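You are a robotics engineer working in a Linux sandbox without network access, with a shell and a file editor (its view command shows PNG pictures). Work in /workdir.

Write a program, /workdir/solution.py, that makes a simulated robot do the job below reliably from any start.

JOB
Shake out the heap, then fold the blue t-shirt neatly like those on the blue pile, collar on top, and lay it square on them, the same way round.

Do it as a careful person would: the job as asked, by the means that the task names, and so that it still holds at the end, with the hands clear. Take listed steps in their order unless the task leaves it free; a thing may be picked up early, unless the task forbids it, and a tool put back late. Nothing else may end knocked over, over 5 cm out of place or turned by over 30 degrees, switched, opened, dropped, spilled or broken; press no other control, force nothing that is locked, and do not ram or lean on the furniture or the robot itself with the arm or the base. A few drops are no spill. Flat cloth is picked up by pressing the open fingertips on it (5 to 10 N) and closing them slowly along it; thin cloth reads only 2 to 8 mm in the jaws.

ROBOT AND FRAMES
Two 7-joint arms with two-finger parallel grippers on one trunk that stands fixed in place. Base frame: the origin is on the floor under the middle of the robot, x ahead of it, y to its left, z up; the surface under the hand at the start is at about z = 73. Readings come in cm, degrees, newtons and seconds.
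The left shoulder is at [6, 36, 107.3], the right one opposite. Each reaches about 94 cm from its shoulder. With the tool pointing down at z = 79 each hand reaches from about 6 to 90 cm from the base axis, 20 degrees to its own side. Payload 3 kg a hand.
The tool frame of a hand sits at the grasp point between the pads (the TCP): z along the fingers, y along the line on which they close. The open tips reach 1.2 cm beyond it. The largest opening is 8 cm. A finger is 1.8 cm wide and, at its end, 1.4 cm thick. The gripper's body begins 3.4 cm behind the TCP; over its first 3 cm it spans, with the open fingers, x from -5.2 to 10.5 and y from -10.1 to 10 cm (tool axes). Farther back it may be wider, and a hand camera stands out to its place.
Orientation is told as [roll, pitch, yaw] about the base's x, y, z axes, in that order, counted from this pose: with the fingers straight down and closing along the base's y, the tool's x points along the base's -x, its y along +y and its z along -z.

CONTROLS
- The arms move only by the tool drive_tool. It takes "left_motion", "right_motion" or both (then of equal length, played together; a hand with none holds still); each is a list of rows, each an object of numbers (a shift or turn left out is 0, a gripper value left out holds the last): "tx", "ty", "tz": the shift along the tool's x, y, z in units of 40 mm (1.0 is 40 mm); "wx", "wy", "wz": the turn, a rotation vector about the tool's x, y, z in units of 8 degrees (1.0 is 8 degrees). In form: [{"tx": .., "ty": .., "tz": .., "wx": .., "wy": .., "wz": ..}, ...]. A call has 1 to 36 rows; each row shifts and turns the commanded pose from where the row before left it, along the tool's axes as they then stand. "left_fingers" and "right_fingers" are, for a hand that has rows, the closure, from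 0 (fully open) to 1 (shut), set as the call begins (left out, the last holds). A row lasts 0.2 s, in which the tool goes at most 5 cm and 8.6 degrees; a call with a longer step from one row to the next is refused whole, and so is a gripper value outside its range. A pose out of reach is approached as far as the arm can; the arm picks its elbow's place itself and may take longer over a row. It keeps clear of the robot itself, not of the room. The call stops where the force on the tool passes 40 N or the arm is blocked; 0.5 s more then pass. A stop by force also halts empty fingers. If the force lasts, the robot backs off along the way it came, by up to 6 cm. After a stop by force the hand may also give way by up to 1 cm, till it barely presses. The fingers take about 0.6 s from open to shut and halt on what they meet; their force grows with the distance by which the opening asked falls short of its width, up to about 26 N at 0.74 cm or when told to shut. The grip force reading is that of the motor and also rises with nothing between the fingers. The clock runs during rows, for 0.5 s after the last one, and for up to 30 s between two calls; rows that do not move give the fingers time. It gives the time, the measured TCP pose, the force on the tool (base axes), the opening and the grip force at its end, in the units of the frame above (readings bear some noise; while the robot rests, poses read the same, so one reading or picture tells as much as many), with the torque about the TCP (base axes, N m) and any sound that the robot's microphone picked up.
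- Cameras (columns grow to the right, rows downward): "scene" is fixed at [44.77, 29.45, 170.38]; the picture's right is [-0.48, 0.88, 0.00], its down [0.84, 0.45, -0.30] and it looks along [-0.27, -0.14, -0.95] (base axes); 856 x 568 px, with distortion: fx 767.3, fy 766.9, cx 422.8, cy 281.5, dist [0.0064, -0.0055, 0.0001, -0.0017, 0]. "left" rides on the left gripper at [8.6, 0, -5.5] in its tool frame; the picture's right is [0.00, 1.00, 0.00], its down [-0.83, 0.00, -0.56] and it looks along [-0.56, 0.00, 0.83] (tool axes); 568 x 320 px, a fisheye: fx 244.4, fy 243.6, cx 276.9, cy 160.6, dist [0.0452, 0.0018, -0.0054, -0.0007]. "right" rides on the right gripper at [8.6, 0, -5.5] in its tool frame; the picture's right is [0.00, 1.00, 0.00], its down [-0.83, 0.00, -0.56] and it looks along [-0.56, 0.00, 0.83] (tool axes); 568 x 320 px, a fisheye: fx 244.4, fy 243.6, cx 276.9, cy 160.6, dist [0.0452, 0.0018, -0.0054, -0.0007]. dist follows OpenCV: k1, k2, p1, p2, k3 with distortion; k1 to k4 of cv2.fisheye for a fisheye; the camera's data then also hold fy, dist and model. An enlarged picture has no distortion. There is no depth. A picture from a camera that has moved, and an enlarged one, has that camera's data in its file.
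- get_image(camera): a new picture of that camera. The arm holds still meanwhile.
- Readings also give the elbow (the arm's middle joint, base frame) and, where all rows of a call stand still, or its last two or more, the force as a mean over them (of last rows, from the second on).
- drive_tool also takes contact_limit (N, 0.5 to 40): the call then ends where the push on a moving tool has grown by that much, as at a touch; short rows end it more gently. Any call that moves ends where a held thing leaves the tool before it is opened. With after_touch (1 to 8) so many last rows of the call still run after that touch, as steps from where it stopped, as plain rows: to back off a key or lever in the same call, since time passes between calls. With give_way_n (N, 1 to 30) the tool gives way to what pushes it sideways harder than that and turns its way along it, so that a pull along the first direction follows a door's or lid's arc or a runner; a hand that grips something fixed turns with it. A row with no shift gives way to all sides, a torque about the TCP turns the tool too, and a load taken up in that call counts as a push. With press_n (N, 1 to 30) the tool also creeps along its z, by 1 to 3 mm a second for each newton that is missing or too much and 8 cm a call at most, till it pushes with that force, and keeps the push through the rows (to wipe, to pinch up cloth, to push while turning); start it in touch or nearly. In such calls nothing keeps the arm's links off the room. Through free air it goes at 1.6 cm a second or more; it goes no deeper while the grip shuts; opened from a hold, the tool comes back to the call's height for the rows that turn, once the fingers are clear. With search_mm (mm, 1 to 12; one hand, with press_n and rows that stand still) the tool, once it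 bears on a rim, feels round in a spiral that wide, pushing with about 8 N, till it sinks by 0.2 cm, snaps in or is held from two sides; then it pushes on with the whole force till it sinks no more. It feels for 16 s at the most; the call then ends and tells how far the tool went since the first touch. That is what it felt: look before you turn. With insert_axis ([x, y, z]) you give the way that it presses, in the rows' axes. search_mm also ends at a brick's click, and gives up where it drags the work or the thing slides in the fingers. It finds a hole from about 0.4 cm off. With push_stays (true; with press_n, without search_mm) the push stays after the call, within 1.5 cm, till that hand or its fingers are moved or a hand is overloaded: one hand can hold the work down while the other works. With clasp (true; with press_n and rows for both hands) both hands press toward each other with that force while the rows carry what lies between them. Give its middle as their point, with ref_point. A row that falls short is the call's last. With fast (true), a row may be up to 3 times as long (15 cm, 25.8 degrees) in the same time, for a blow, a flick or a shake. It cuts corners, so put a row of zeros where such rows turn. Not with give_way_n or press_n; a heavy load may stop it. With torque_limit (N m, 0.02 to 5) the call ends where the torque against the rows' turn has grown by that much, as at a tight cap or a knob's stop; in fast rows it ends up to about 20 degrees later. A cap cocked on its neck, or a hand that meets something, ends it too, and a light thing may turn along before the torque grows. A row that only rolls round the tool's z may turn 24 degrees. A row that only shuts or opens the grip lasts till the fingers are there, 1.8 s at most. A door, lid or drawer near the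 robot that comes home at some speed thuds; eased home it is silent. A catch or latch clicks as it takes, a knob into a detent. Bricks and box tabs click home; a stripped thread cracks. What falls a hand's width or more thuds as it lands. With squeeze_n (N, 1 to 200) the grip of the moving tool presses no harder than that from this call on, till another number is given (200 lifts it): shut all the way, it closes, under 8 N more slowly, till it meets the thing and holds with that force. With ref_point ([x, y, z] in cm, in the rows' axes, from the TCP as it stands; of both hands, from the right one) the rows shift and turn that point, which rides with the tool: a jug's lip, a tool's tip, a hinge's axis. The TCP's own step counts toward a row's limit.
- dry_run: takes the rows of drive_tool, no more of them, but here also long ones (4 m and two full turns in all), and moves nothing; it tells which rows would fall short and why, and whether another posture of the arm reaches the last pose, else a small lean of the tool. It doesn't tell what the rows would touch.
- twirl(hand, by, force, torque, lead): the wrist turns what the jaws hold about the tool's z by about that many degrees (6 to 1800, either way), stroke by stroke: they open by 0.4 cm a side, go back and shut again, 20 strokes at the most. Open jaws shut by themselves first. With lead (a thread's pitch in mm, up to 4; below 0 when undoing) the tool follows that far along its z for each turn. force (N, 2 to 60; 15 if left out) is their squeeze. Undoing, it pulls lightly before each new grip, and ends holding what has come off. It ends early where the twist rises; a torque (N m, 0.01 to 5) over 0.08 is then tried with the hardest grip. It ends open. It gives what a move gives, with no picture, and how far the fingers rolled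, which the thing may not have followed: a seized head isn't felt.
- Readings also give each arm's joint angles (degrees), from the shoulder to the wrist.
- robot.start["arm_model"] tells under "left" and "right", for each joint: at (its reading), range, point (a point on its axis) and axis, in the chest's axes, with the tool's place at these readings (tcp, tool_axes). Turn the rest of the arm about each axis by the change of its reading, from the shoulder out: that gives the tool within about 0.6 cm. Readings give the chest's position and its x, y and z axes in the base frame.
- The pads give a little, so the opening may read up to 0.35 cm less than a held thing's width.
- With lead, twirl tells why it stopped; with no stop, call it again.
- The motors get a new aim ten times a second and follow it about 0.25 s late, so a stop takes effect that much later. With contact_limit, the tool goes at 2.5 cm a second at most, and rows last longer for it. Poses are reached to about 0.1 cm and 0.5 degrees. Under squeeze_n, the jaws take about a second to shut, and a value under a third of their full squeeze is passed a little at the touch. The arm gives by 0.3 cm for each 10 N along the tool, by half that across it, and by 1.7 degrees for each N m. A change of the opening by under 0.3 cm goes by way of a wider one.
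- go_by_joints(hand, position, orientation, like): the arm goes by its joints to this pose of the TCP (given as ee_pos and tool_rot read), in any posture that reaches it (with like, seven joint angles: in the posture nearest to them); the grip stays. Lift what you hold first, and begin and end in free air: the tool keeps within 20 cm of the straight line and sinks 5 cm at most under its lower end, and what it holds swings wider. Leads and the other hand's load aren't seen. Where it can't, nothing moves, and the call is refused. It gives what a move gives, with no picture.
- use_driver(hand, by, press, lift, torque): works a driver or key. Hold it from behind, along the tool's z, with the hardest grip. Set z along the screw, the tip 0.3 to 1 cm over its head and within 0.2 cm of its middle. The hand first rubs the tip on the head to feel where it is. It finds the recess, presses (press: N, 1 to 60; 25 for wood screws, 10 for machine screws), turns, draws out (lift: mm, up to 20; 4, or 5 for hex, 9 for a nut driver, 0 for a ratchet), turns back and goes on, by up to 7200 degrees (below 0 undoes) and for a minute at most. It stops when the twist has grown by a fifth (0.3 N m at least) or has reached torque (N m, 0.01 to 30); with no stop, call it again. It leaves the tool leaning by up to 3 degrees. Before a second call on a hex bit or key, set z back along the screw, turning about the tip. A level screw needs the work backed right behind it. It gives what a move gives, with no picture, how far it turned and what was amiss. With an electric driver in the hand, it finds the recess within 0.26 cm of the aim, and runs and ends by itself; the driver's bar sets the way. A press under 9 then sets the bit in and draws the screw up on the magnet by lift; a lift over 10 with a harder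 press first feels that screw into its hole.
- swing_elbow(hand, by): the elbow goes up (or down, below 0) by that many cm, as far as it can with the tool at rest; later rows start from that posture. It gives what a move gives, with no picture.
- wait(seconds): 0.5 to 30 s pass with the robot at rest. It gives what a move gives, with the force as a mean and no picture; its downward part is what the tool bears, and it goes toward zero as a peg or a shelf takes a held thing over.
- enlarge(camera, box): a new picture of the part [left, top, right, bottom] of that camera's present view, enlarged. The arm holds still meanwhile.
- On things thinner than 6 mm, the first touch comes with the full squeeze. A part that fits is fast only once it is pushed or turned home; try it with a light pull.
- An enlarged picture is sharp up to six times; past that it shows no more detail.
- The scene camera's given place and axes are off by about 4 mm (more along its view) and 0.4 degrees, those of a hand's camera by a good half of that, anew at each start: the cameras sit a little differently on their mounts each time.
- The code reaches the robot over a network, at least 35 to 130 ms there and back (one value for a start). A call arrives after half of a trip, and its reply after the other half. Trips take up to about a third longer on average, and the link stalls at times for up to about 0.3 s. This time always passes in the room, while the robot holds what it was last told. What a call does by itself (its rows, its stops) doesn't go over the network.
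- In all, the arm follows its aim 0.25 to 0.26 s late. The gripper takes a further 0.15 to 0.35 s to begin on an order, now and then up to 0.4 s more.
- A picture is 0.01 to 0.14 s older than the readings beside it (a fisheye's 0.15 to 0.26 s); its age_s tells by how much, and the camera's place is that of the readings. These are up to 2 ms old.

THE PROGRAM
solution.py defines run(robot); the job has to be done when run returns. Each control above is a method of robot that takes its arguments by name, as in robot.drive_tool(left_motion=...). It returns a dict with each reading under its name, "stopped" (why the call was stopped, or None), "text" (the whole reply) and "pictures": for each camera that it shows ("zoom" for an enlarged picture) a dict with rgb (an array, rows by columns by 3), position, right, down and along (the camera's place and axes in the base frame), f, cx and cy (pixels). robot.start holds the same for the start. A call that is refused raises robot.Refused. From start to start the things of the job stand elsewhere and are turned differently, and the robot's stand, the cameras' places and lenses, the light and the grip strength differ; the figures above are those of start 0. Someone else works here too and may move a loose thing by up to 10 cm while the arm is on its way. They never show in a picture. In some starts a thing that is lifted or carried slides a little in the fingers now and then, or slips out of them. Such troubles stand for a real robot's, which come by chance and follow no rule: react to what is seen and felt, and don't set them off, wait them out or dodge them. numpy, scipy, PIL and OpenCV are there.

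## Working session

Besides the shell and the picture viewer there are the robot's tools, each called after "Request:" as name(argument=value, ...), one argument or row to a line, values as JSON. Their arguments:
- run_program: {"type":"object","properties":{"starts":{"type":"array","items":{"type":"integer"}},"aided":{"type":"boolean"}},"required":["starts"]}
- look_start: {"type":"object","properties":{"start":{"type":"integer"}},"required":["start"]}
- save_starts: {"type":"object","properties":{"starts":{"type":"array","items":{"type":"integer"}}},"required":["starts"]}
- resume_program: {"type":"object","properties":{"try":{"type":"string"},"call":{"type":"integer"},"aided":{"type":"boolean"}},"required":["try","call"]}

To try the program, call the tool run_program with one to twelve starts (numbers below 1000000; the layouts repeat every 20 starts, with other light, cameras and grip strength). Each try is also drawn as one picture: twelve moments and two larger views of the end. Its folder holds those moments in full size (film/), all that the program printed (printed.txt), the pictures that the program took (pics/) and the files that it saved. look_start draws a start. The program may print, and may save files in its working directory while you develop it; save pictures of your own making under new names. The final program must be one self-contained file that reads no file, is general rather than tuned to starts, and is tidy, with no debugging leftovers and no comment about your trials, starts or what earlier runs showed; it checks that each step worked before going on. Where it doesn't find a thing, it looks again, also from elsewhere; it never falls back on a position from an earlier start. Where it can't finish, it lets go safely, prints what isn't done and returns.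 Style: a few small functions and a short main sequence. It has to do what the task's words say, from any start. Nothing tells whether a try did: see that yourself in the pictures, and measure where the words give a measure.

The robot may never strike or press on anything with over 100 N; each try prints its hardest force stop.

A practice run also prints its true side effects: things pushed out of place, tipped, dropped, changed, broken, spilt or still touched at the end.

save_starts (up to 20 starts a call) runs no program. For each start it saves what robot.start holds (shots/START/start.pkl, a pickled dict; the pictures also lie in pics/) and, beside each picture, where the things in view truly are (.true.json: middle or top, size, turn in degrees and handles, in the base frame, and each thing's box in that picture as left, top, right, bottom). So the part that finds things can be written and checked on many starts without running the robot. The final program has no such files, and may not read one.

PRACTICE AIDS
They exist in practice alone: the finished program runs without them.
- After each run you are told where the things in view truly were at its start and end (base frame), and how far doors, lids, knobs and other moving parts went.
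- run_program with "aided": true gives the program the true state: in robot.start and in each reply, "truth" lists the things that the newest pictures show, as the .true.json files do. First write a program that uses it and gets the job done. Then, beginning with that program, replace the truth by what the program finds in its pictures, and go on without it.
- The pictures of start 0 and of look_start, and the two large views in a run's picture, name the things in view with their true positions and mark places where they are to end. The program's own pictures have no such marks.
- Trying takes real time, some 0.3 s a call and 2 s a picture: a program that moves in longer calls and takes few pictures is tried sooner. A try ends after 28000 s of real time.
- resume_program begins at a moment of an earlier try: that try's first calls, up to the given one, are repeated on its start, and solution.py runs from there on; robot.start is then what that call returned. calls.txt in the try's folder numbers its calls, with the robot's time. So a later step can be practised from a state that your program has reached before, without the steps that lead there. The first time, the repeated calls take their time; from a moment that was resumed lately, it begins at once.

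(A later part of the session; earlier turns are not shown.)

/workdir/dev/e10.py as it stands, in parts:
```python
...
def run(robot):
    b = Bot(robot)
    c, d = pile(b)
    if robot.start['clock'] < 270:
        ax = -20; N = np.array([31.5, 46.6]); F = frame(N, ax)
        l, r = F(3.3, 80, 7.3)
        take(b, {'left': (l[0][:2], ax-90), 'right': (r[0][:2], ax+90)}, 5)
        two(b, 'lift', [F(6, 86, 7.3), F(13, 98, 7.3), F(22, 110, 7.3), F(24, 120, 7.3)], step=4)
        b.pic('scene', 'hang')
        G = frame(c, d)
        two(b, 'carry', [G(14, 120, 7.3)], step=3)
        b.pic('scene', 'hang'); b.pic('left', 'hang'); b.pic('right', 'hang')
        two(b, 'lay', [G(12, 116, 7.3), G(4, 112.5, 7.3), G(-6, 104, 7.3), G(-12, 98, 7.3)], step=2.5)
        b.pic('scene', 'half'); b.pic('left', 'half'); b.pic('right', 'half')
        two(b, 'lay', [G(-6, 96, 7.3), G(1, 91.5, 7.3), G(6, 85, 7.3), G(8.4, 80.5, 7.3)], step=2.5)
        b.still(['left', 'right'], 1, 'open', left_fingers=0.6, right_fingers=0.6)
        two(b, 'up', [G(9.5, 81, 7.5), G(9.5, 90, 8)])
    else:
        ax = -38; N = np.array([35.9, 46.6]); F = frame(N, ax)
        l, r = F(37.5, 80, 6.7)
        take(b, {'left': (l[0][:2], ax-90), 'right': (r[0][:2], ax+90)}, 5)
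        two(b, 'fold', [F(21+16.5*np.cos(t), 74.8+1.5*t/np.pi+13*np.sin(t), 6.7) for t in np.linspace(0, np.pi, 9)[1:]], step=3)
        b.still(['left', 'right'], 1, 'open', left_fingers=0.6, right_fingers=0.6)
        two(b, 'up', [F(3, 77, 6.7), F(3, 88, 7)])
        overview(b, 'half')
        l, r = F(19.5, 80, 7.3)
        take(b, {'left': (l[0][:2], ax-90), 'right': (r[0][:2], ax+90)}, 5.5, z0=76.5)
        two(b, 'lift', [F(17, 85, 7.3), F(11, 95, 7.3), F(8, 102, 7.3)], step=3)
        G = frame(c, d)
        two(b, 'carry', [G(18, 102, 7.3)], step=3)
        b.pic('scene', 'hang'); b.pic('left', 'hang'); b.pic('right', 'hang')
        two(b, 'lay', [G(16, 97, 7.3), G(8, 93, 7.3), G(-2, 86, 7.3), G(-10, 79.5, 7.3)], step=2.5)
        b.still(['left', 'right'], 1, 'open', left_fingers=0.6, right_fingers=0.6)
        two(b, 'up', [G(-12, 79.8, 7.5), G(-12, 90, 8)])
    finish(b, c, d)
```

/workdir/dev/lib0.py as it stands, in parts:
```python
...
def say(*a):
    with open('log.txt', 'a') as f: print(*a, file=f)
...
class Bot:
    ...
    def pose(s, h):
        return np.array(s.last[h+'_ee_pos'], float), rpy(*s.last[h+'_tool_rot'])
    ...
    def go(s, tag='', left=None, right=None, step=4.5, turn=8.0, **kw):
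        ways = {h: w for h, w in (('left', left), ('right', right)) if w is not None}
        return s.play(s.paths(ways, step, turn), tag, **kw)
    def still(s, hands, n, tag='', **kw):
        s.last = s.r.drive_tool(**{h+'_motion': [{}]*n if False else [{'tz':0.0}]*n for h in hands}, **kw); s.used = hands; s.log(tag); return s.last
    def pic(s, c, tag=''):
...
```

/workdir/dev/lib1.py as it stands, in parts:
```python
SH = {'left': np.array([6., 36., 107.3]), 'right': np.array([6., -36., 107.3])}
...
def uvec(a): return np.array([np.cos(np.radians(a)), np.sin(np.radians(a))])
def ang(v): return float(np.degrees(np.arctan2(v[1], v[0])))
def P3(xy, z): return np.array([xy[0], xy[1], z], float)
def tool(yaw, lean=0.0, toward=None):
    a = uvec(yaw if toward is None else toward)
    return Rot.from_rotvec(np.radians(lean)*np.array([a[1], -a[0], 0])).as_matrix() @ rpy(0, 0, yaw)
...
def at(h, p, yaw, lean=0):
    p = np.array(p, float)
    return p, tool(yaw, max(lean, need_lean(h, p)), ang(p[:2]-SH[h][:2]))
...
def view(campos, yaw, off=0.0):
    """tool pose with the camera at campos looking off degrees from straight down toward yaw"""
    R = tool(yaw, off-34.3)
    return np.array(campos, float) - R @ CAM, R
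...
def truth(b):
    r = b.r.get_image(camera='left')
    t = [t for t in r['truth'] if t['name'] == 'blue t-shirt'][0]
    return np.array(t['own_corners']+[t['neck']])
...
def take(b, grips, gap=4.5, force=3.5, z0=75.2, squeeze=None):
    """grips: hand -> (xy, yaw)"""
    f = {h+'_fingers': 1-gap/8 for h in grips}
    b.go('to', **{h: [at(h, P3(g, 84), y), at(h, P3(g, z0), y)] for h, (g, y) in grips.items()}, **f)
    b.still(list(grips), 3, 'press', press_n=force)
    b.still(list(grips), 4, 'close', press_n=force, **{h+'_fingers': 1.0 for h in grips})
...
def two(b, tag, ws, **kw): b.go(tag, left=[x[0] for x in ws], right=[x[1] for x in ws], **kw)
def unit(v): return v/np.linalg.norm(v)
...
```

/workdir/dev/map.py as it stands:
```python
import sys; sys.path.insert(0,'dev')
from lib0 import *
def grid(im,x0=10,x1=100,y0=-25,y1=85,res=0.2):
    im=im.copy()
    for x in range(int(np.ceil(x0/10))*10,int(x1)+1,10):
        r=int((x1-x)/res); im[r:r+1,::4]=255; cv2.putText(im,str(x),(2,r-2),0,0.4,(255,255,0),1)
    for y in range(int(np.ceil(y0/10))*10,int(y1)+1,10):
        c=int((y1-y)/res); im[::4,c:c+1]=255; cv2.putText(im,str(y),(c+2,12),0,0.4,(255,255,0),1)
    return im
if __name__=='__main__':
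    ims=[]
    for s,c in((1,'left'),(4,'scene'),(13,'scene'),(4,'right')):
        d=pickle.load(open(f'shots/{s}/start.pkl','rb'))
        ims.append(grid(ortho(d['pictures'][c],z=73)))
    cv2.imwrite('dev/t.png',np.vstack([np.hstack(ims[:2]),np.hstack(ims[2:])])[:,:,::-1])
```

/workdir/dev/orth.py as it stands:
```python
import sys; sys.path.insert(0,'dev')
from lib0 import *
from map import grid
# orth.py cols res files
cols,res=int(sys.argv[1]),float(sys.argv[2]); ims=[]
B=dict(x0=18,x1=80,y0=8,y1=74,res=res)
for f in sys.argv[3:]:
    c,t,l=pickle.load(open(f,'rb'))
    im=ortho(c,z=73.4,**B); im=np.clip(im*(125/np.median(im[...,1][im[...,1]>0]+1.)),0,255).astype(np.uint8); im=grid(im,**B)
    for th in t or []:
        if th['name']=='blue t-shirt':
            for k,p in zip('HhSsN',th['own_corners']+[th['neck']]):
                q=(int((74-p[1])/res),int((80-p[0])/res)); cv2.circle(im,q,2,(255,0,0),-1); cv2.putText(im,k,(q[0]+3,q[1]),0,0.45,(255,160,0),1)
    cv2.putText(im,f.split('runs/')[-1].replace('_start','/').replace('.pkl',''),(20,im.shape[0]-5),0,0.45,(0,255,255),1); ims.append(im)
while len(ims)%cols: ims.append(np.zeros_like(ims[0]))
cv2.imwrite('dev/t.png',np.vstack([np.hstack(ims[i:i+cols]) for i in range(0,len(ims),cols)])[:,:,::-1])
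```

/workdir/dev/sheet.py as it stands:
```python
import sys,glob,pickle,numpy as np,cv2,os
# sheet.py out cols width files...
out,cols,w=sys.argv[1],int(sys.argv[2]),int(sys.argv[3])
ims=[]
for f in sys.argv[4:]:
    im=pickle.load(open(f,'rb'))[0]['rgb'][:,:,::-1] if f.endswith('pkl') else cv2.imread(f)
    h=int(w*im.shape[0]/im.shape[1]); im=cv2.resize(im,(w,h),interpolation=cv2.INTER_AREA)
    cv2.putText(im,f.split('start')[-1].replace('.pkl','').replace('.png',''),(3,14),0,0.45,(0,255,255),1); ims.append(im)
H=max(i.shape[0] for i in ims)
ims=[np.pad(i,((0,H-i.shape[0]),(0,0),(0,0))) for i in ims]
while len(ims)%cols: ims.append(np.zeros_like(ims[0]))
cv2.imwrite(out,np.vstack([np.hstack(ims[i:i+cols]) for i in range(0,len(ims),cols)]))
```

View /workdir/dev/t.png

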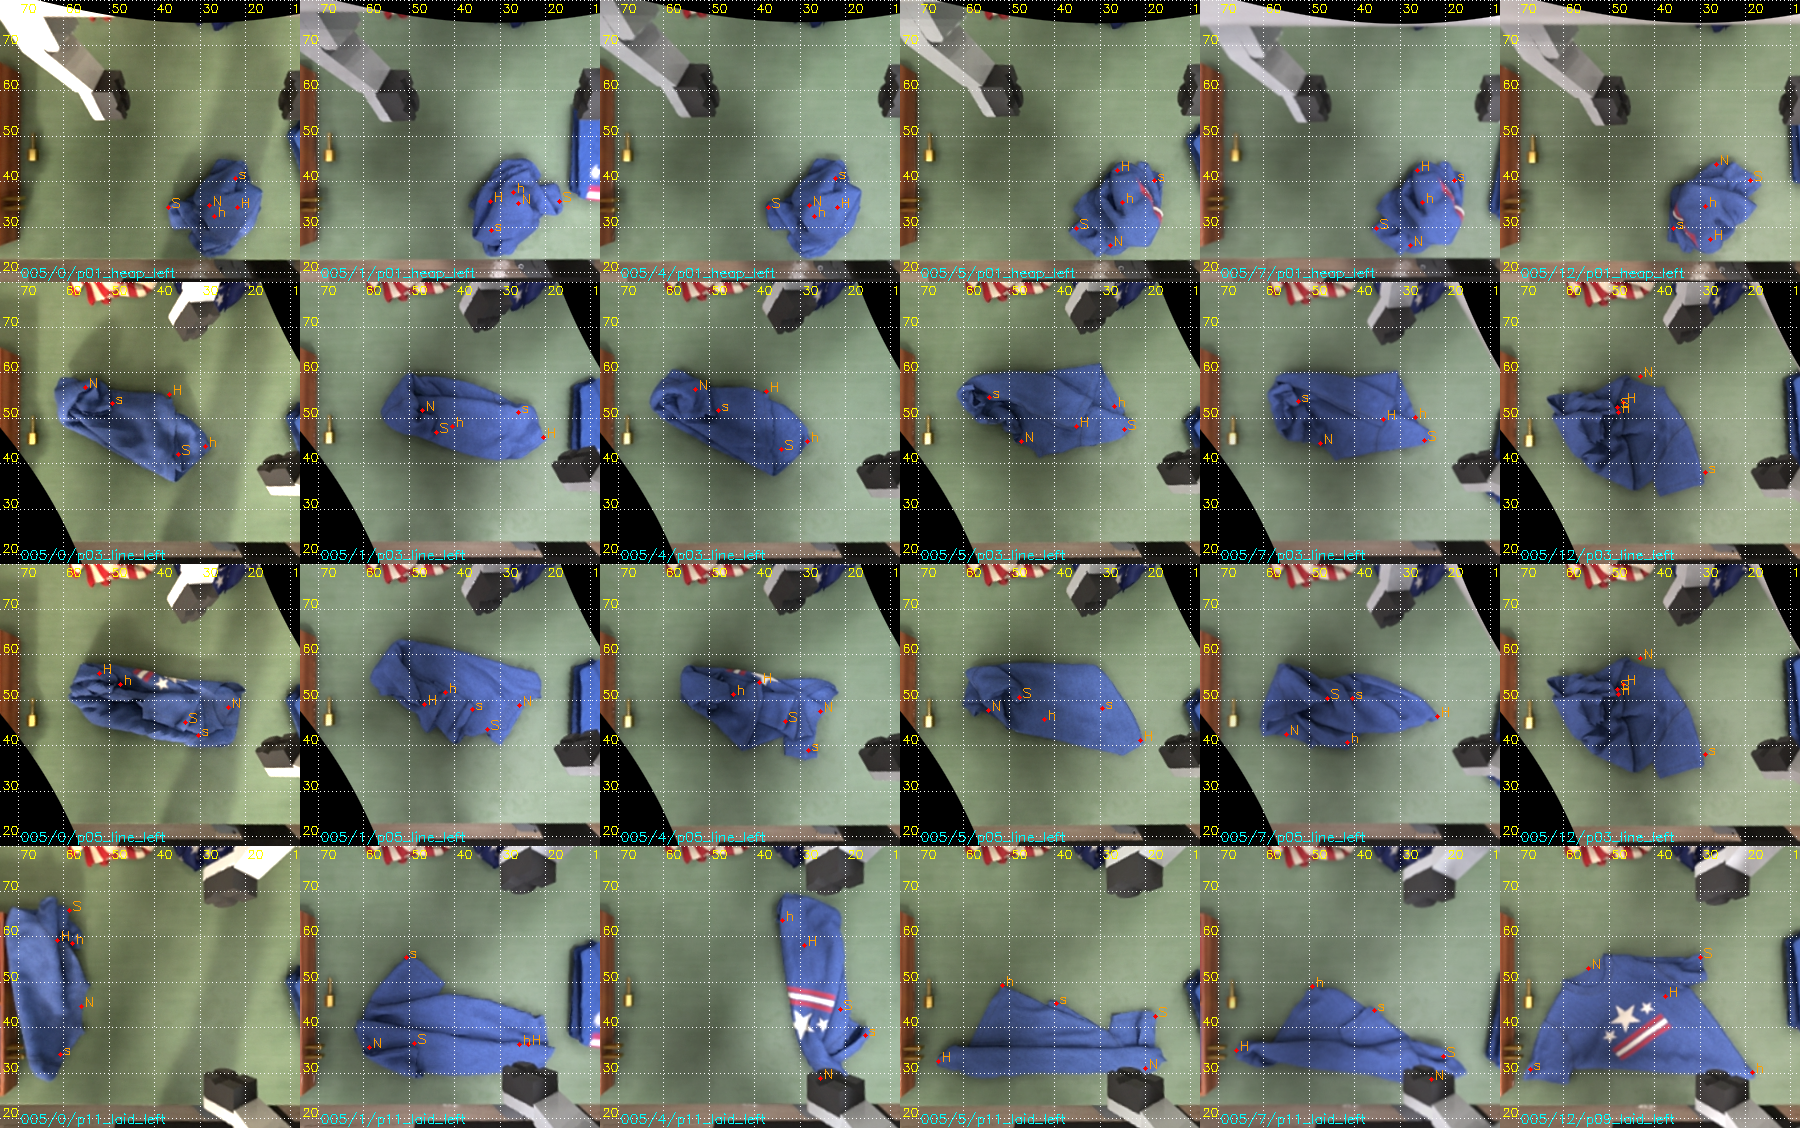

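```bash
cd /workdir; cat >> dev/lib1.py <<'E'
def splay(h, p, phi, lean):
    p = np.array(p, float)
    R = tool(phi if h == 'right' else phi-180, lean, phi if h == 'right' else phi+180)
    for t in range(0, 60, 2):
        a = uvec(ang(p[:2]-SH[h][:2]))
        Q = Rot.from_rotvec(np.radians(t)*np.array([a[1], -a[0], 0])).as_matrix() @ R
        w = p-Q[:, 2]*20.7; d = unit(SH[h]-w - Q[:, 2]*((SH[h]-w)@Q[:, 2]))
        if np.linalg.norm(w+8.8*d-SH[h]) < 69.5: break
    return p, Q
def frame(c, ax, lean=12):
    a = uvec(ax); u = uvec(ax+90); c = np.array(c, float)
    def both(s, z, w, sh=0):
        m = c+a*s-u*sh
        return splay('left', P3(m+u*w, z), ax+90, lean), splay('right', P3(m-u*w, z), ax+90, lean)
    return both
def take2(b, F, s, w, gap=4.5, force=3.5, z0=75.3):
    two(b, 'to', [F(s, 95, w+3), F(s, 84, w), F(s, z0, w)], left_fingers=1-gap/8, right_fingers=1-gap/8)
    if b.pose('left')[0][2] > z0+1: raise SystemExit
    b.still(['left', 'right'], 3, 'press', press_n=force)
    b.still(['left', 'right'], 4, 'close', press_n=force, left_fingers=1.0, right_fingers=1.0)
E
python - <<'E'
s=open('/workdir/dev/e10.py').read()
s=s.replace("""        l, r = F(3.3, 80, 7.3)
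        take(b, {'left': (l[0][:2], ax-90), 'right': (r[0][:2], ax+90)}, 5)
""","        take2(b, F, 3.3, 7.3, 5)\n")
s=s.replace("""        l, r = F(37.5, 80, 6.7)
        take(b, {'left': (l[0][:2], ax-90), 'right': (r[0][:2], ax+90)}, 5)
""","        take2(b, F, 38, 6, 5, z0=75.8)\n").replace('6.7)','6)')
s=s.replace("""        l, r = F(19.5, 80, 7.3)
        take(b, {'left': (l[0][:2], ax-90), 'right': (r[0][:2], ax+90)}, 5.5, z0=76.5)
""","        take2(b, F, 19.5, 6.8, 5.5, z0=76)\n")
open('/workdir/dev/e10.py','w').write(s)
E
cat dev/lib0.py dev/lib1.py dev/e10.py > solution.py
```

```text
(no output)
```

Request:
resume_program(
  try="010_start12",
  call=132,
  aided=true,
)

```text
start 12: the program ran to its end; ended at 262 s after 2 calls; force stops 0; side effects: none; picture: runs/014_start12/film.png
truly, at the start (base frame, cm): blue t-shirt middle [35.4, 28.7, 76.3], its own corners (two of the hem, then the upper outer ends) [[27.4, 27.8, 73.1], [34.5, 28.9, 73.1], [40.2, 18.8, 73.1], [29.8, 35.9, 73.1]], the middle of its top edge [43.9, 26.3, 73.5], 19% lying open; folded blue t-shirt middle [50.6, 1.2, 76.1], turned -88.0 degrees; folded blue t-shirt middle [51.6, 1.7, 74.0], turned -90.0 degrees; brass hasp pin middle [48.1, 67.0, 73.9], turned -90.0 degrees; blue star banner middle [82.9, 24.8, 75.1], its own corners [[81.7, 33.5, 73.1], [74.0, 24.7, 73.9], [91.1, 19.5, 73.1], [81.6, 32.8, 74.2]], 25% lying open
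truly, at the end (base frame, cm): blue t-shirt middle [49.1, 38.3, 73.9], its own corners (two of the hem, then the upper outer ends) [[68.8, 37.5, 74.8], [66.7, 27.7, 73.8], [43.3, 40.6, 74.5], [43.9, 46.6, 75.1]], the middle of its top edge [31.5, 46.6, 73.2], 49% lying open; brass hasp pin middle [48.1, 67.0, 73.9], turned -90.0 degrees; cedar flag case middle [46.0, 81.9, 75.5], turned -90.0 degrees; folded blue t-shirt middle [50.6, 1.2, 76.1], turned -88.0 degrees; folded blue t-shirt middle [51.6, 1.7, 74.0], turned -90.0 degrees
```

Request:
resume_program(
  try="010_start12",
  call=141,
  aided=true,
)

```text
start 12: the program ran to its end; ended at 335 s after 25 calls; force stops 0; side effects: none; picture: runs/015_start12/film.png
truly, at the start (base frame, cm): blue t-shirt middle [35.4, 28.7, 76.3], its own corners (two of the hem, then the upper outer ends) [[27.4, 27.8, 73.1], [34.5, 28.9, 73.1], [40.2, 18.8, 73.1], [29.8, 35.9, 73.1]], the middle of its top edge [43.9, 26.3, 73.5], 19% lying open; folded blue t-shirt middle [50.6, 1.2, 76.1], turned -88.0 degrees; folded blue t-shirt middle [51.6, 1.7, 74.0], turned -90.0 degrees; brass hasp pin middle [48.1, 67.0, 73.9], turned -90.0 degrees; blue star banner middle [82.9, 24.8, 75.1], its own corners [[81.7, 33.5, 73.1], [74.0, 24.7, 73.9], [91.1, 19.5, 73.1], [81.6, 32.8, 74.2]], 25% lying open
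truly, at the end (base frame, cm): blue t-shirt middle [53.7, -5.5, 77.7], its own corners (two of the hem, then the upper outer ends) [[63.7, 2.8, 74.0], [59.6, -13.3, 73.2], [48.5, -1.4, 78.9], [68.4, -11.6, 73.1]], the middle of its top edge [61.3, -3.8, 77.6], 26% lying open; folded blue t-shirt middle [50.5, 1.2, 76.1], turned -88.0 degrees; folded blue t-shirt middle [51.6, 1.7, 74.0], turned -90.0 degrees
```

```bash
cd /workdir; cut -c1-330 runs/014_start12/log.txt; echo; cut -c1-330 runs/015_start12/log.txt; python dev/sheet.py dev/t.png 4 460 runs/014_start12/p*.pkl runs/015_start12/p*.pkl
```

```text
{'name': 'folded blue t-shirt', 'centre': [50.6, 1.2, 76.1], 'size': [18.9, 22.9, 2.1], 'yaw': -88.0, 'tilt': 0, 'foot_top_z': [75.1, 77.2]}
[to] 8r 262.3s |l [37.6,54.4,91.0] [0,-12,-110] F[-1.0,-0.6,0.4] w4.94 |r [31.2,36.3,92.0] [0,-12,70] F[-0.4,-0.6,0.4] w5.0 right hand out of reach, approached as far as the arm can: row 16 (row 16: the arm would meet the other arm; short by 1.0 cm and 0.0 degrees)

{'name': 'folded blue t-shirt', 'centre': [50.6, 1.2, 76.1], 'size': [18.9, 22.9, 2.1], 'yaw': -88.0, 'tilt': 0, 'foot_top_z': [75.1, 77.2]}
[to] 8r 284.4s |l [69.4,28.0,75.6] [0,-12,-128] F[-0.8,-0.3,-0.2] w4.95 |r [62.5,18.5,75.8] [0,-12,52] F[-0.3,-0.4,0.3] w5.0
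[press] 17r 285.6s |l [69.3,28.0,75.2] [0,-12,-128] F[-0.6,-0.1,0.4] w4.95 |r [62.5,18.6,75.4] [0,-12,52] F[0.2,-0.1,0.4] w5.0
[close] 42r 288.8s |l [69.2,27.8,74.6] [0,-12,-128] F[0.1,-0.1,2.7] w0.47 |r [62.6,18.7,74.9] [0,-12,52] F[-0.6,0.3,3.8] w0.51
[fold] 85r 293.2s |l [42.9,48.3,76.2] [0,-12,-128] F[-0.5,-0.3,0.9] w0.47 |r [35.8,39.2,76.4] [0,-12,52] F[0.4,-1.3,1.6] w0.51
[open] 111r 294.4s |l [42.9,48.3,76.2] [0,-12,-128] F[-0.1,-1.4,0.0] w3.14 |r [35.8,39.1,76.3] [0,-12,52] F[-0.4,0.4,-0.1] w3.22
[up] 131r 296.8s |l [42.3,49.9,81.6] [0,-12,-128] F[-0.2,-1.1,0.0] w3.14 |r [34.2,39.6,84.2] [0,-12,52] F[-0.3,-0.5,0.8] w3.22 left hand out of reach, approached as far as the arm can: row 3 (row 3: the arm would meet the other arm; short by 2.6 cm and 0.0 degrees)
[view] 144r 301.5s |l [54.2,38.2,114.7] [0,34,0] F[0.4,0.5,0.6] w8.01 |r [40.8,-5.9,101.8] [0,-37,76] F[0.3,-0.2,0.5] w3.22
   truth 1 left [[36.3, 51.6, 73.6], [35.4, 42.6, 75.0], [47.3, 37.5, 74.4], [49.0, 43.3, 74.6]] [37.3, 46.3, 73.2] 0.25
[to] 173r 308.4s |l [55.2,39.8,76.2] [0,-12,-128] F[-0.4,0.2,0.8] w5.51 |r [47.2,29.3,76.3] [0,-12,52] F[-0.7,0.3,0.5] w5.52
[press] 193r 309.6s |l [55.1,39.8,75.9] [0,-12,-128] F[0.1,-0.5,0.7] w5.51 |r [47.2,29.4,75.9] [0,-12,52] F[0.2,-1.1,0.8] w5.53
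[close] 278r 313.8s |l [55.1,39.6,75.4] [0,-12,-128] F[0.2,0.4,3.2] w0.0 |r [47.2,29.5,75.7] [0,-12,52] F[-0.4,-1.4,2.7] w0.29
[lift] 336r 317.4s |l [46.6,47.5,101.8] [0,-12,-128] F[0.3,0.4,0.2] w0.0 |r [37.7,35.6,102.1] [0,-12,52] F[0.5,0.2,-1.0] w0.29
[carry] 408r 322.3s |l [68.7,9.1,102.1] [0,-12,-88] F[-0.3,-0.3,0.0] w0.0 |r [68.7,-5.1,102.1] [0,-12,92] F[-0.1,0.0,-0.8] w0.29
   truth 2 scene [[65.1, 4.1, 74.1], [67.2, -7.9, 79.8], [68.0, 0.1, 93.5], [77.7, -4.7, 73.1]] [66.6, -1.7, 80.3] 0.14
   truth 3 left [[65.2, 4.4, 74.1], [66.9, -7.9, 79.9], [67.9, 0.0, 93.5], [77.7, -4.8, 73.1]] [66.2, -1.8, 80.4] 0.13
   truth 4 right [[64.9, 4.0, 74.1], [66.8, -7.9, 79.9], [67.8, 0.0, 93.5], [77.7, -4.8, 73.1]] [66.1, -1.9, 80.4] 0.13
[lay] 490r 326.6s |l [40.5,8.2,79.4] [0,-12,-88] F[0.5,0.0,0.8] w0.0 |r [40.8,-6.5,79.6] [0,-12,92] F[2.5,0.2,3.6] w0.31
[open] 548r 329.4s |l [40.5,8.2,79.3] [0,-12,-88] F[-0.1,-0.4,0.6] w3.19 |r [40.9,-6.6,79.7] [0,-12,92] F[-0.6,-0.1,1.2] w3.19
[up] 570r 330.8s |l [38.2,8.7,89.9] [0,-12,-88] F[0.0,-0.2,-1.5] w3.19 |r [39.0,-7.3,89.7] [0,-12,92] F[0.1,0.7,-0.1] w3.23
[away] 575r 334.1s |l [52.4,0.9,102.8] [0,34,-60] F[0.2,-0.2,-0.5] w3.19 |r [45.2,-22.5,91.4] [0,-31,75] F[-1.0,-0.3,-0.6] w3.23
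   truth 5 left [[63.7, 2.8, 74.0], [59.6, -13.3, 73.2], [48.5, -1.4, 78.9], [68.4, -11.6, 73.1]] [61.3, -3.8, 77.6] 0.26
   truth 6 right [[63.7, 2.8, 74.0], [59.6, -13.3, 73.2], [48.5, -1.4, 78.9], [68.4, -11.6, 73.1]] [61.3, -3.8, 77.6] 0.26Traceback (most recent call last):
  File "/workdir/dev/sheet.py", line 6, in <module>
    im=pickle.load(open(f,'rb'))[0]['rgb'][:,:,::-1] if f.endswith('pkl') else cv2.imread(f)
                   ~~~~^^^^^^^^
FileNotFoundError: [Errno 2] No such file or directory: 'runs/014_start12/p*.pkl'
```

View /workdir/dev/t.png

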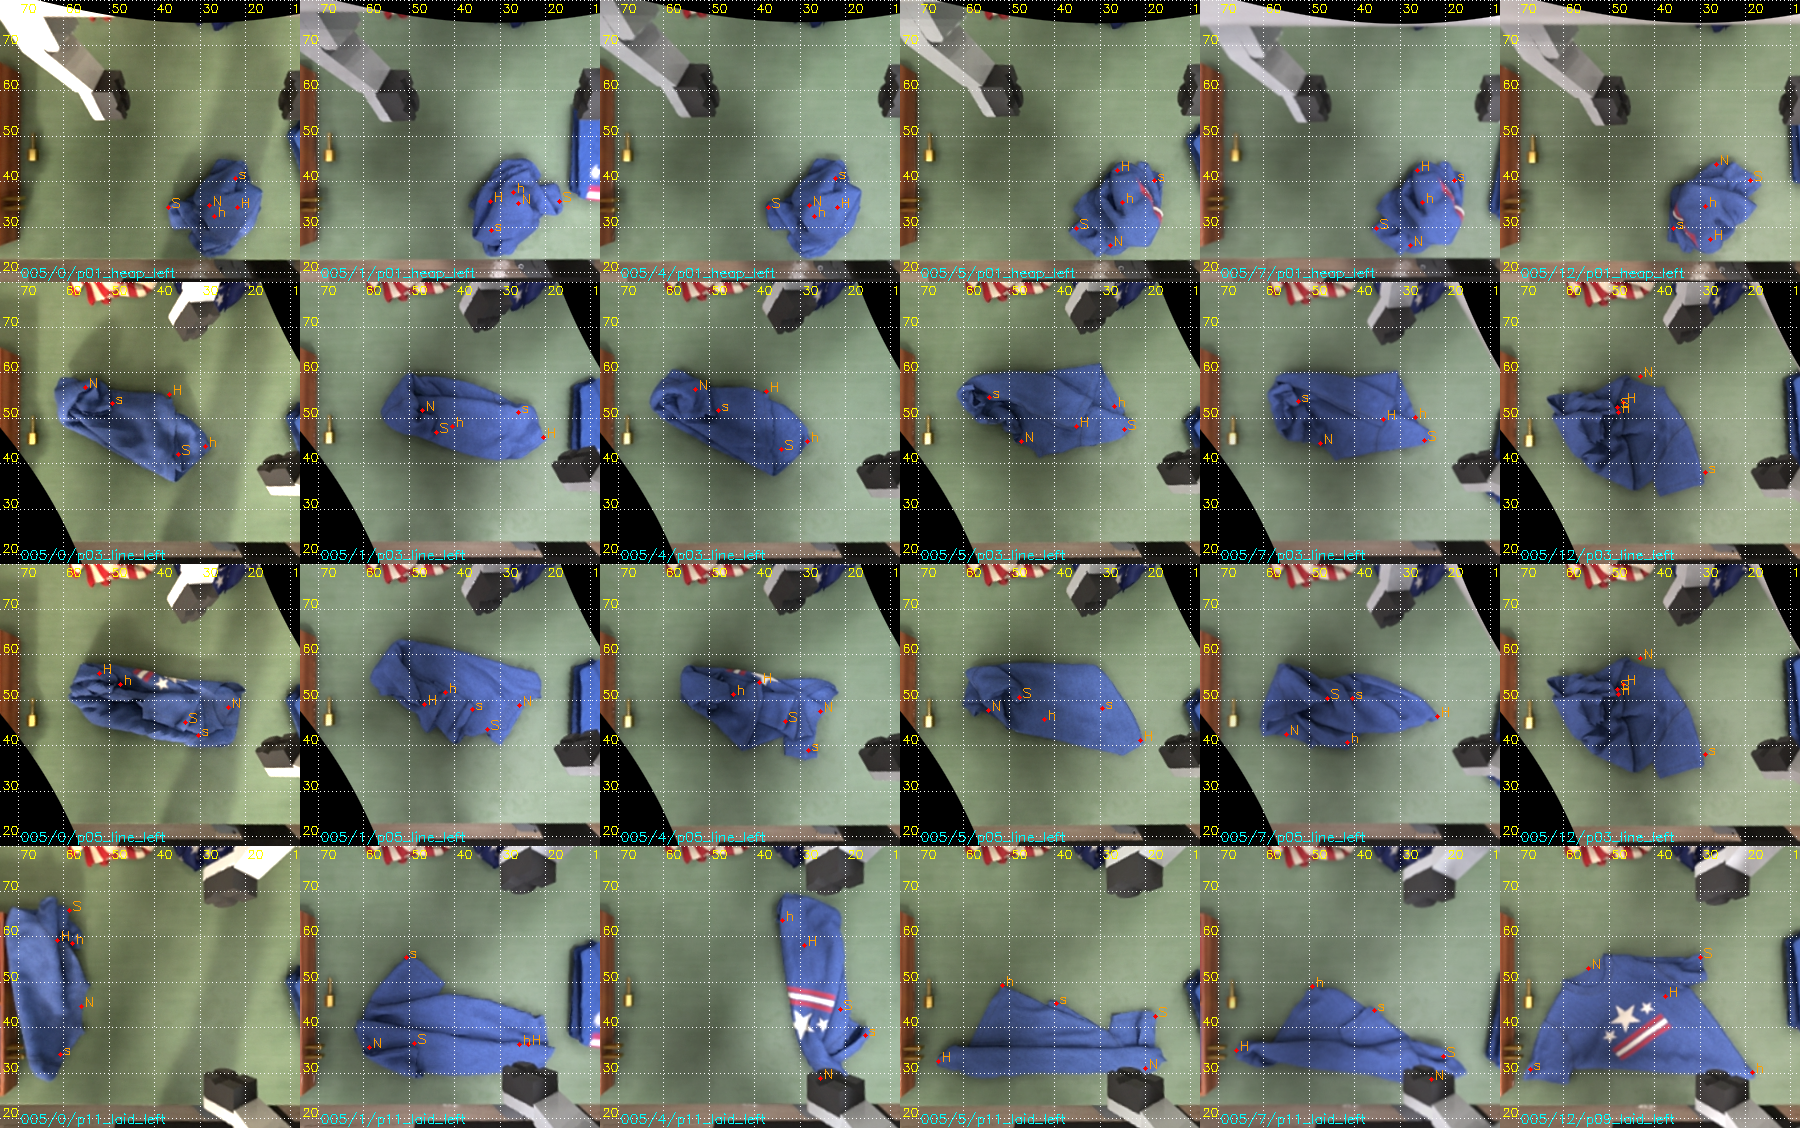

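```bash
cd /workdir; python dev/sheet.py dev/t.png 3 568 runs/015_start12/p*.pkl; python dev/orth.py 1 0.1 runs/015_start12/p01*.pkl; cp dev/t.png dev/t2.png; python dev/sheet.py dev/t.png 3 568 runs/015_start12/p*.pkl; tail -3 runs/014_start12/calls.txt; grep -n "" runs/015_start12/calls.txt | tail -26
```

```text
132 258.4 s get_image
133 258.5 s get_image
134 262.3 s drive_tool
141:141 279.1 s get_image
142:142 279.2 s get_image
143:143 284.4 s drive_tool
144:144 285.6 s drive_tool
145:145 288.8 s drive_tool
146:146 293.2 s drive_tool
147:147 294.4 s drive_tool
148:148 296.8 s drive_tool
149:149 301.5 s drive_tool
150:150 302.6 s wait
151:151 302.7 s get_image
152:152 308.4 s drive_tool
153:153 309.6 s drive_tool
154:154 313.8 s drive_tool
155:155 317.4 s drive_tool
156:156 322.3 s drive_tool
157:157 322.4 s get_image
158:158 322.5 s get_image
159:159 322.6 s get_image
160:160 326.6 s drive_tool
161:161 329.4 s drive_tool
162:162 330.8 s drive_tool
163:163 334.1 s drive_tool
164:164 335.2 s wait
165:165 335.3 s get_image
166:166 335.4 s get_image
```

View /workdir/dev/t.png

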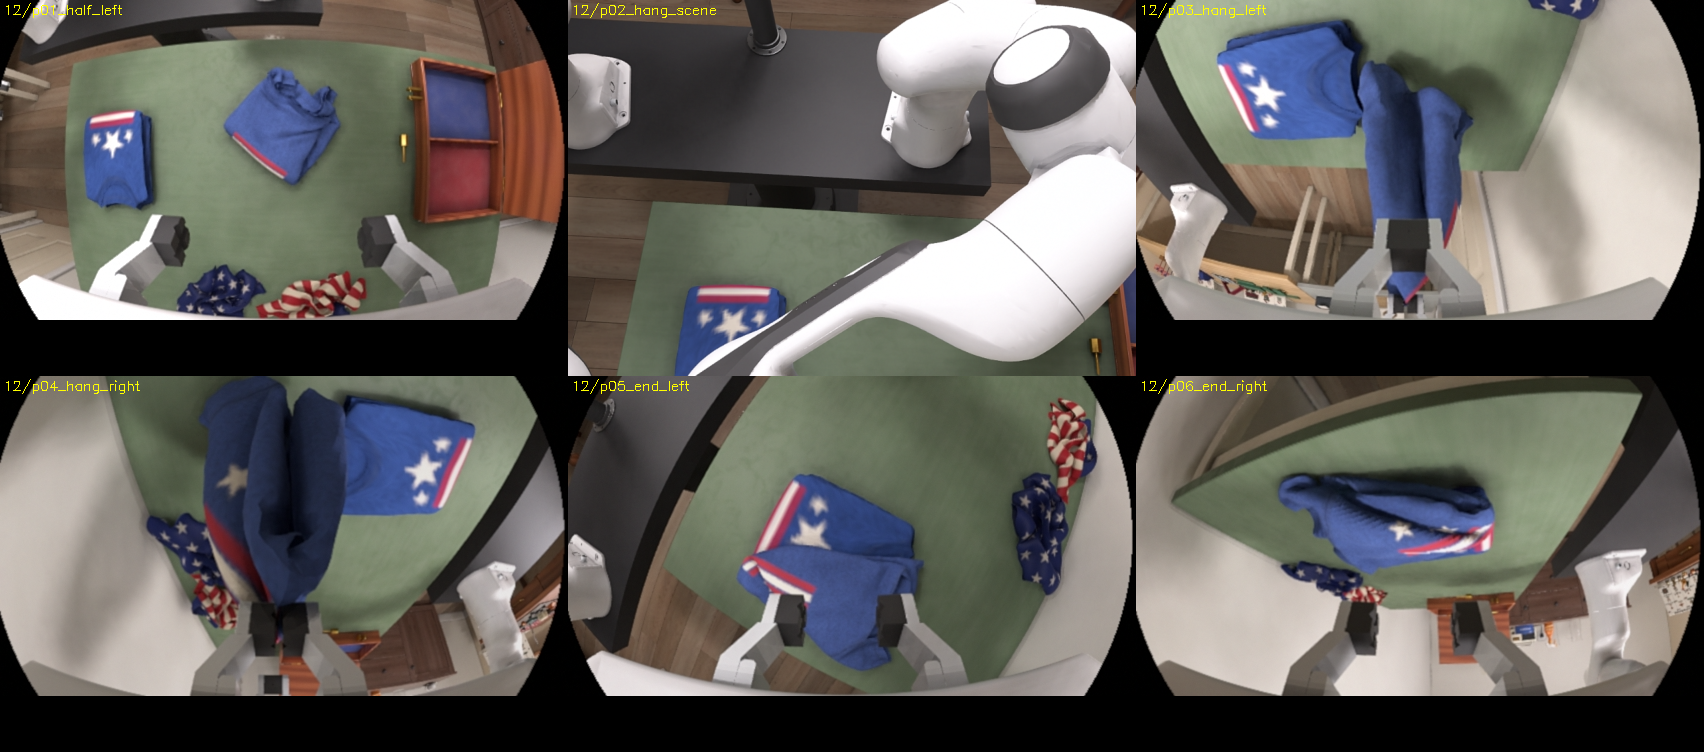

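View /workdir/dev/t2.png

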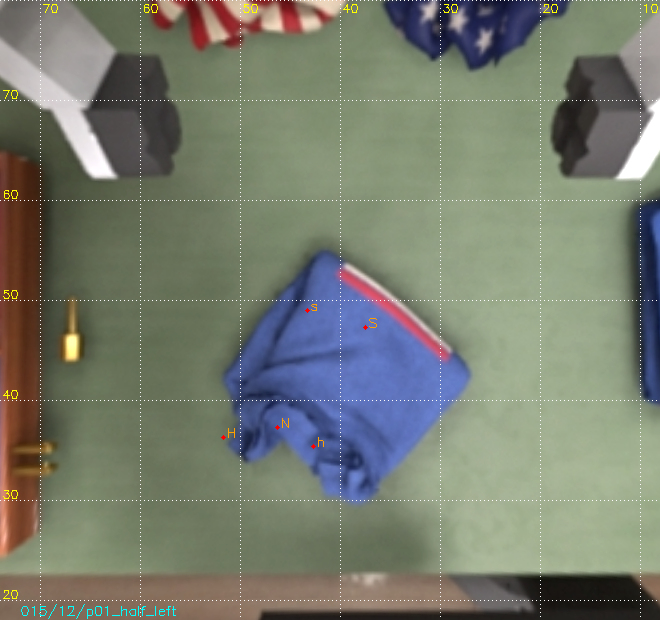

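```bash
cd /workdir; cat > dev/e12.py <<'E'
def pile(b):
    r = b.r.get_image(camera='right')
    t = max([t for t in r['truth'] if t['name'].startswith('folded')], key=lambda t: t['centre'][2]); say(t)
    return np.array(t['centre'][:2]), t['yaw']+90
def finish(b, c, d):
    b.go('away', left=[at('left', P3(c+uvec(d+90)*12, 100), d-90), view((c[0], c[1]+3, 112), -60, 0)], right=[at('right', P3(c-uvec(d+90)*14, 100), d+90), view((c[0]-8, c[1]-34, 92), 75, 65)], left_fingers=0., right_fingers=0.)
    b.r.wait(seconds=0.5)
    b.pic('left', 'end'); b.pic('right', 'end')
def take1(b, h, poses, gap):
    b.go('to', **{h: poses, h+'_fingers': 1-gap/8})
    if b.pose(h)[0][2] > 77: raise SystemExit
    b.still([h], 3, 'press', press_n=3.5)
    b.still([h], 4, 'close', press_n=3.5, **{h+'_fingers': 1.0})
def run(robot):
    b = Bot(robot)
    c, d = pile(b)
    ax = -20; N = np.array([31.5, 46.6]); F = frame(N, ax); w = 7.0
    b.go('clear', left=[at('left', (48, 60, 100), -100)])
    take1(b, 'right', [F(3.5, z, w)[1] for z in (95, 84, 75.3)], 5)
    F2 = frame((32.5, 34.5), -3)
    b.go('drag', right=[F(3.5, 75.6, w)[1], F2(3.5, 75.4, w)[1]], step=2)
    b.go('look', left=[view((46, 46, 108), -80, 0)]); b.r.wait(seconds=0.5); b.pic('left', 'dragged')
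    H, h, S, s, N = truth(b)[:, :2]; ax = ang((H+h)/2-N); say('ax', ax)
    pr = b.pose('right')[0][:2]; F = frame(pr+uvec(ax+90)*w, ax)
    take1(b, 'left', [F(2, 90, w+4)[0], F(0, 82, w)[0], F(0, 75.3, w)[0]], 5)
    two(b, 'lift', [F(3, 86, w), F(10, 98, w), F(19, 110, w), F(21, 120, w)], step=4)
    G = frame(c, d)
    two(b, 'carry', [G(14, 120, w)], step=3)
    b.pic('left', 'hang'); b.pic('right', 'hang')
    two(b, 'lay', [G(12, 116, w), G(4, 112.5, w), G(-6, 104, w), G(-12, 98, w)], step=2.5)
    b.pic('left', 'half'); b.pic('right', 'half')
    two(b, 'lay', [G(-6, 96, w), G(1, 91.5, w), G(6, 85, w), G(8.4, 80.5, w)], step=2.5)
    b.still(['left', 'right'], 3, 'press', press_n=2)
    b.still(['left', 'right'], 3, 'open', left_fingers=0.35, right_fingers=0.35)
    two(b, 'up', [G(8.4, 90, w+0.5)])
    finish(b, c, d)
E
cat dev/lib0.py dev/lib1.py dev/e12.py > solution.py
```

```text
(no output)
```

Request:
resume_program(
  try="010_start12",
  call=132,
  aided=true,
)

```text
start 12: the program ran to its end; ended at 265 s after 3 calls; force stops 0; side effects: none; picture: runs/016_start12/film.png
truly, at the start (base frame, cm): blue t-shirt middle [35.4, 28.7, 76.3], its own corners (two of the hem, then the upper outer ends) [[27.4, 27.8, 73.1], [34.5, 28.9, 73.1], [40.2, 18.8, 73.1], [29.8, 35.9, 73.1]], the middle of its top edge [43.9, 26.3, 73.5], 19% lying open; folded blue t-shirt middle [50.6, 1.2, 76.1], turned -88.0 degrees; folded blue t-shirt middle [51.6, 1.7, 74.0], turned -90.0 degrees; brass hasp pin middle [48.1, 67.0, 73.9], turned -90.0 degrees; blue star banner middle [82.9, 24.8, 75.1], its own corners [[81.7, 33.5, 73.1], [74.0, 24.7, 73.9], [91.1, 19.5, 73.1], [81.6, 32.8, 74.2]], 25% lying open
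truly, at the end (base frame, cm): blue t-shirt middle [49.1, 38.3, 73.9], its own corners (two of the hem, then the upper outer ends) [[68.8, 37.5, 74.8], [66.7, 27.7, 73.8], [43.3, 40.6, 74.5], [43.9, 46.6, 75.1]], the middle of its top edge [31.5, 46.6, 73.2], 49% lying open; brass hasp pin middle [48.1, 67.0, 73.9], turned -90.0 degrees; cedar flag case middle [46.0, 81.9, 75.5], turned -90.0 degrees; cedar case lid middle [45.9, 99.5, 91.3], turned to 100.0 degrees (shut 0.0, open 100.0); folded blue t-shirt middle [50.6, 1.2, 76.1], turned -88.0 degrees
truly, parts that move: cedar case lid turns from 0 (shut) to 100 (open) degrees: 100 at the start, 100 to 100 on the way, 100 at the end
```

```bash
cd /workdir; cut -c1-330 runs/016_start12/log.txt; python dev/sheet.py dev/t.png 3 568 runs/016_start12/p*.pkl
```

```text
{'name': 'folded blue t-shirt', 'centre': [50.6, 1.2, 76.1], 'size': [18.9, 22.9, 2.1], 'yaw': -88.0, 'tilt': 0, 'foot_top_z': [75.1, 77.2]}
[clear] 6r 261.9s |l [47.8,59.9,99.8] [0,0,-100] F[-0.9,-0.8,-0.1] w7.93
[to] 11r 264.7s |r [32.4,37.1,95.4] [0,-13,71] F[0.7,0.2,-0.7] w4.98 right hand out of reach, approached as far as the arm can: row 11 (row 11: the arm would meet the other arm; short by 1.7 cm and 1.0 degrees)Traceback (most recent call last):
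  File "/workdir/dev/sheet.py", line 6, in <module>
    im=pickle.load(open(f,'rb'))[0]['rgb'][:,:,::-1] if f.endswith('pkl') else cv2.imread(f)
                   ~~~~^^^^^^^^
FileNotFoundError: [Errno 2] No such file or directory: 'runs/016_start12/p*.pkl'
```

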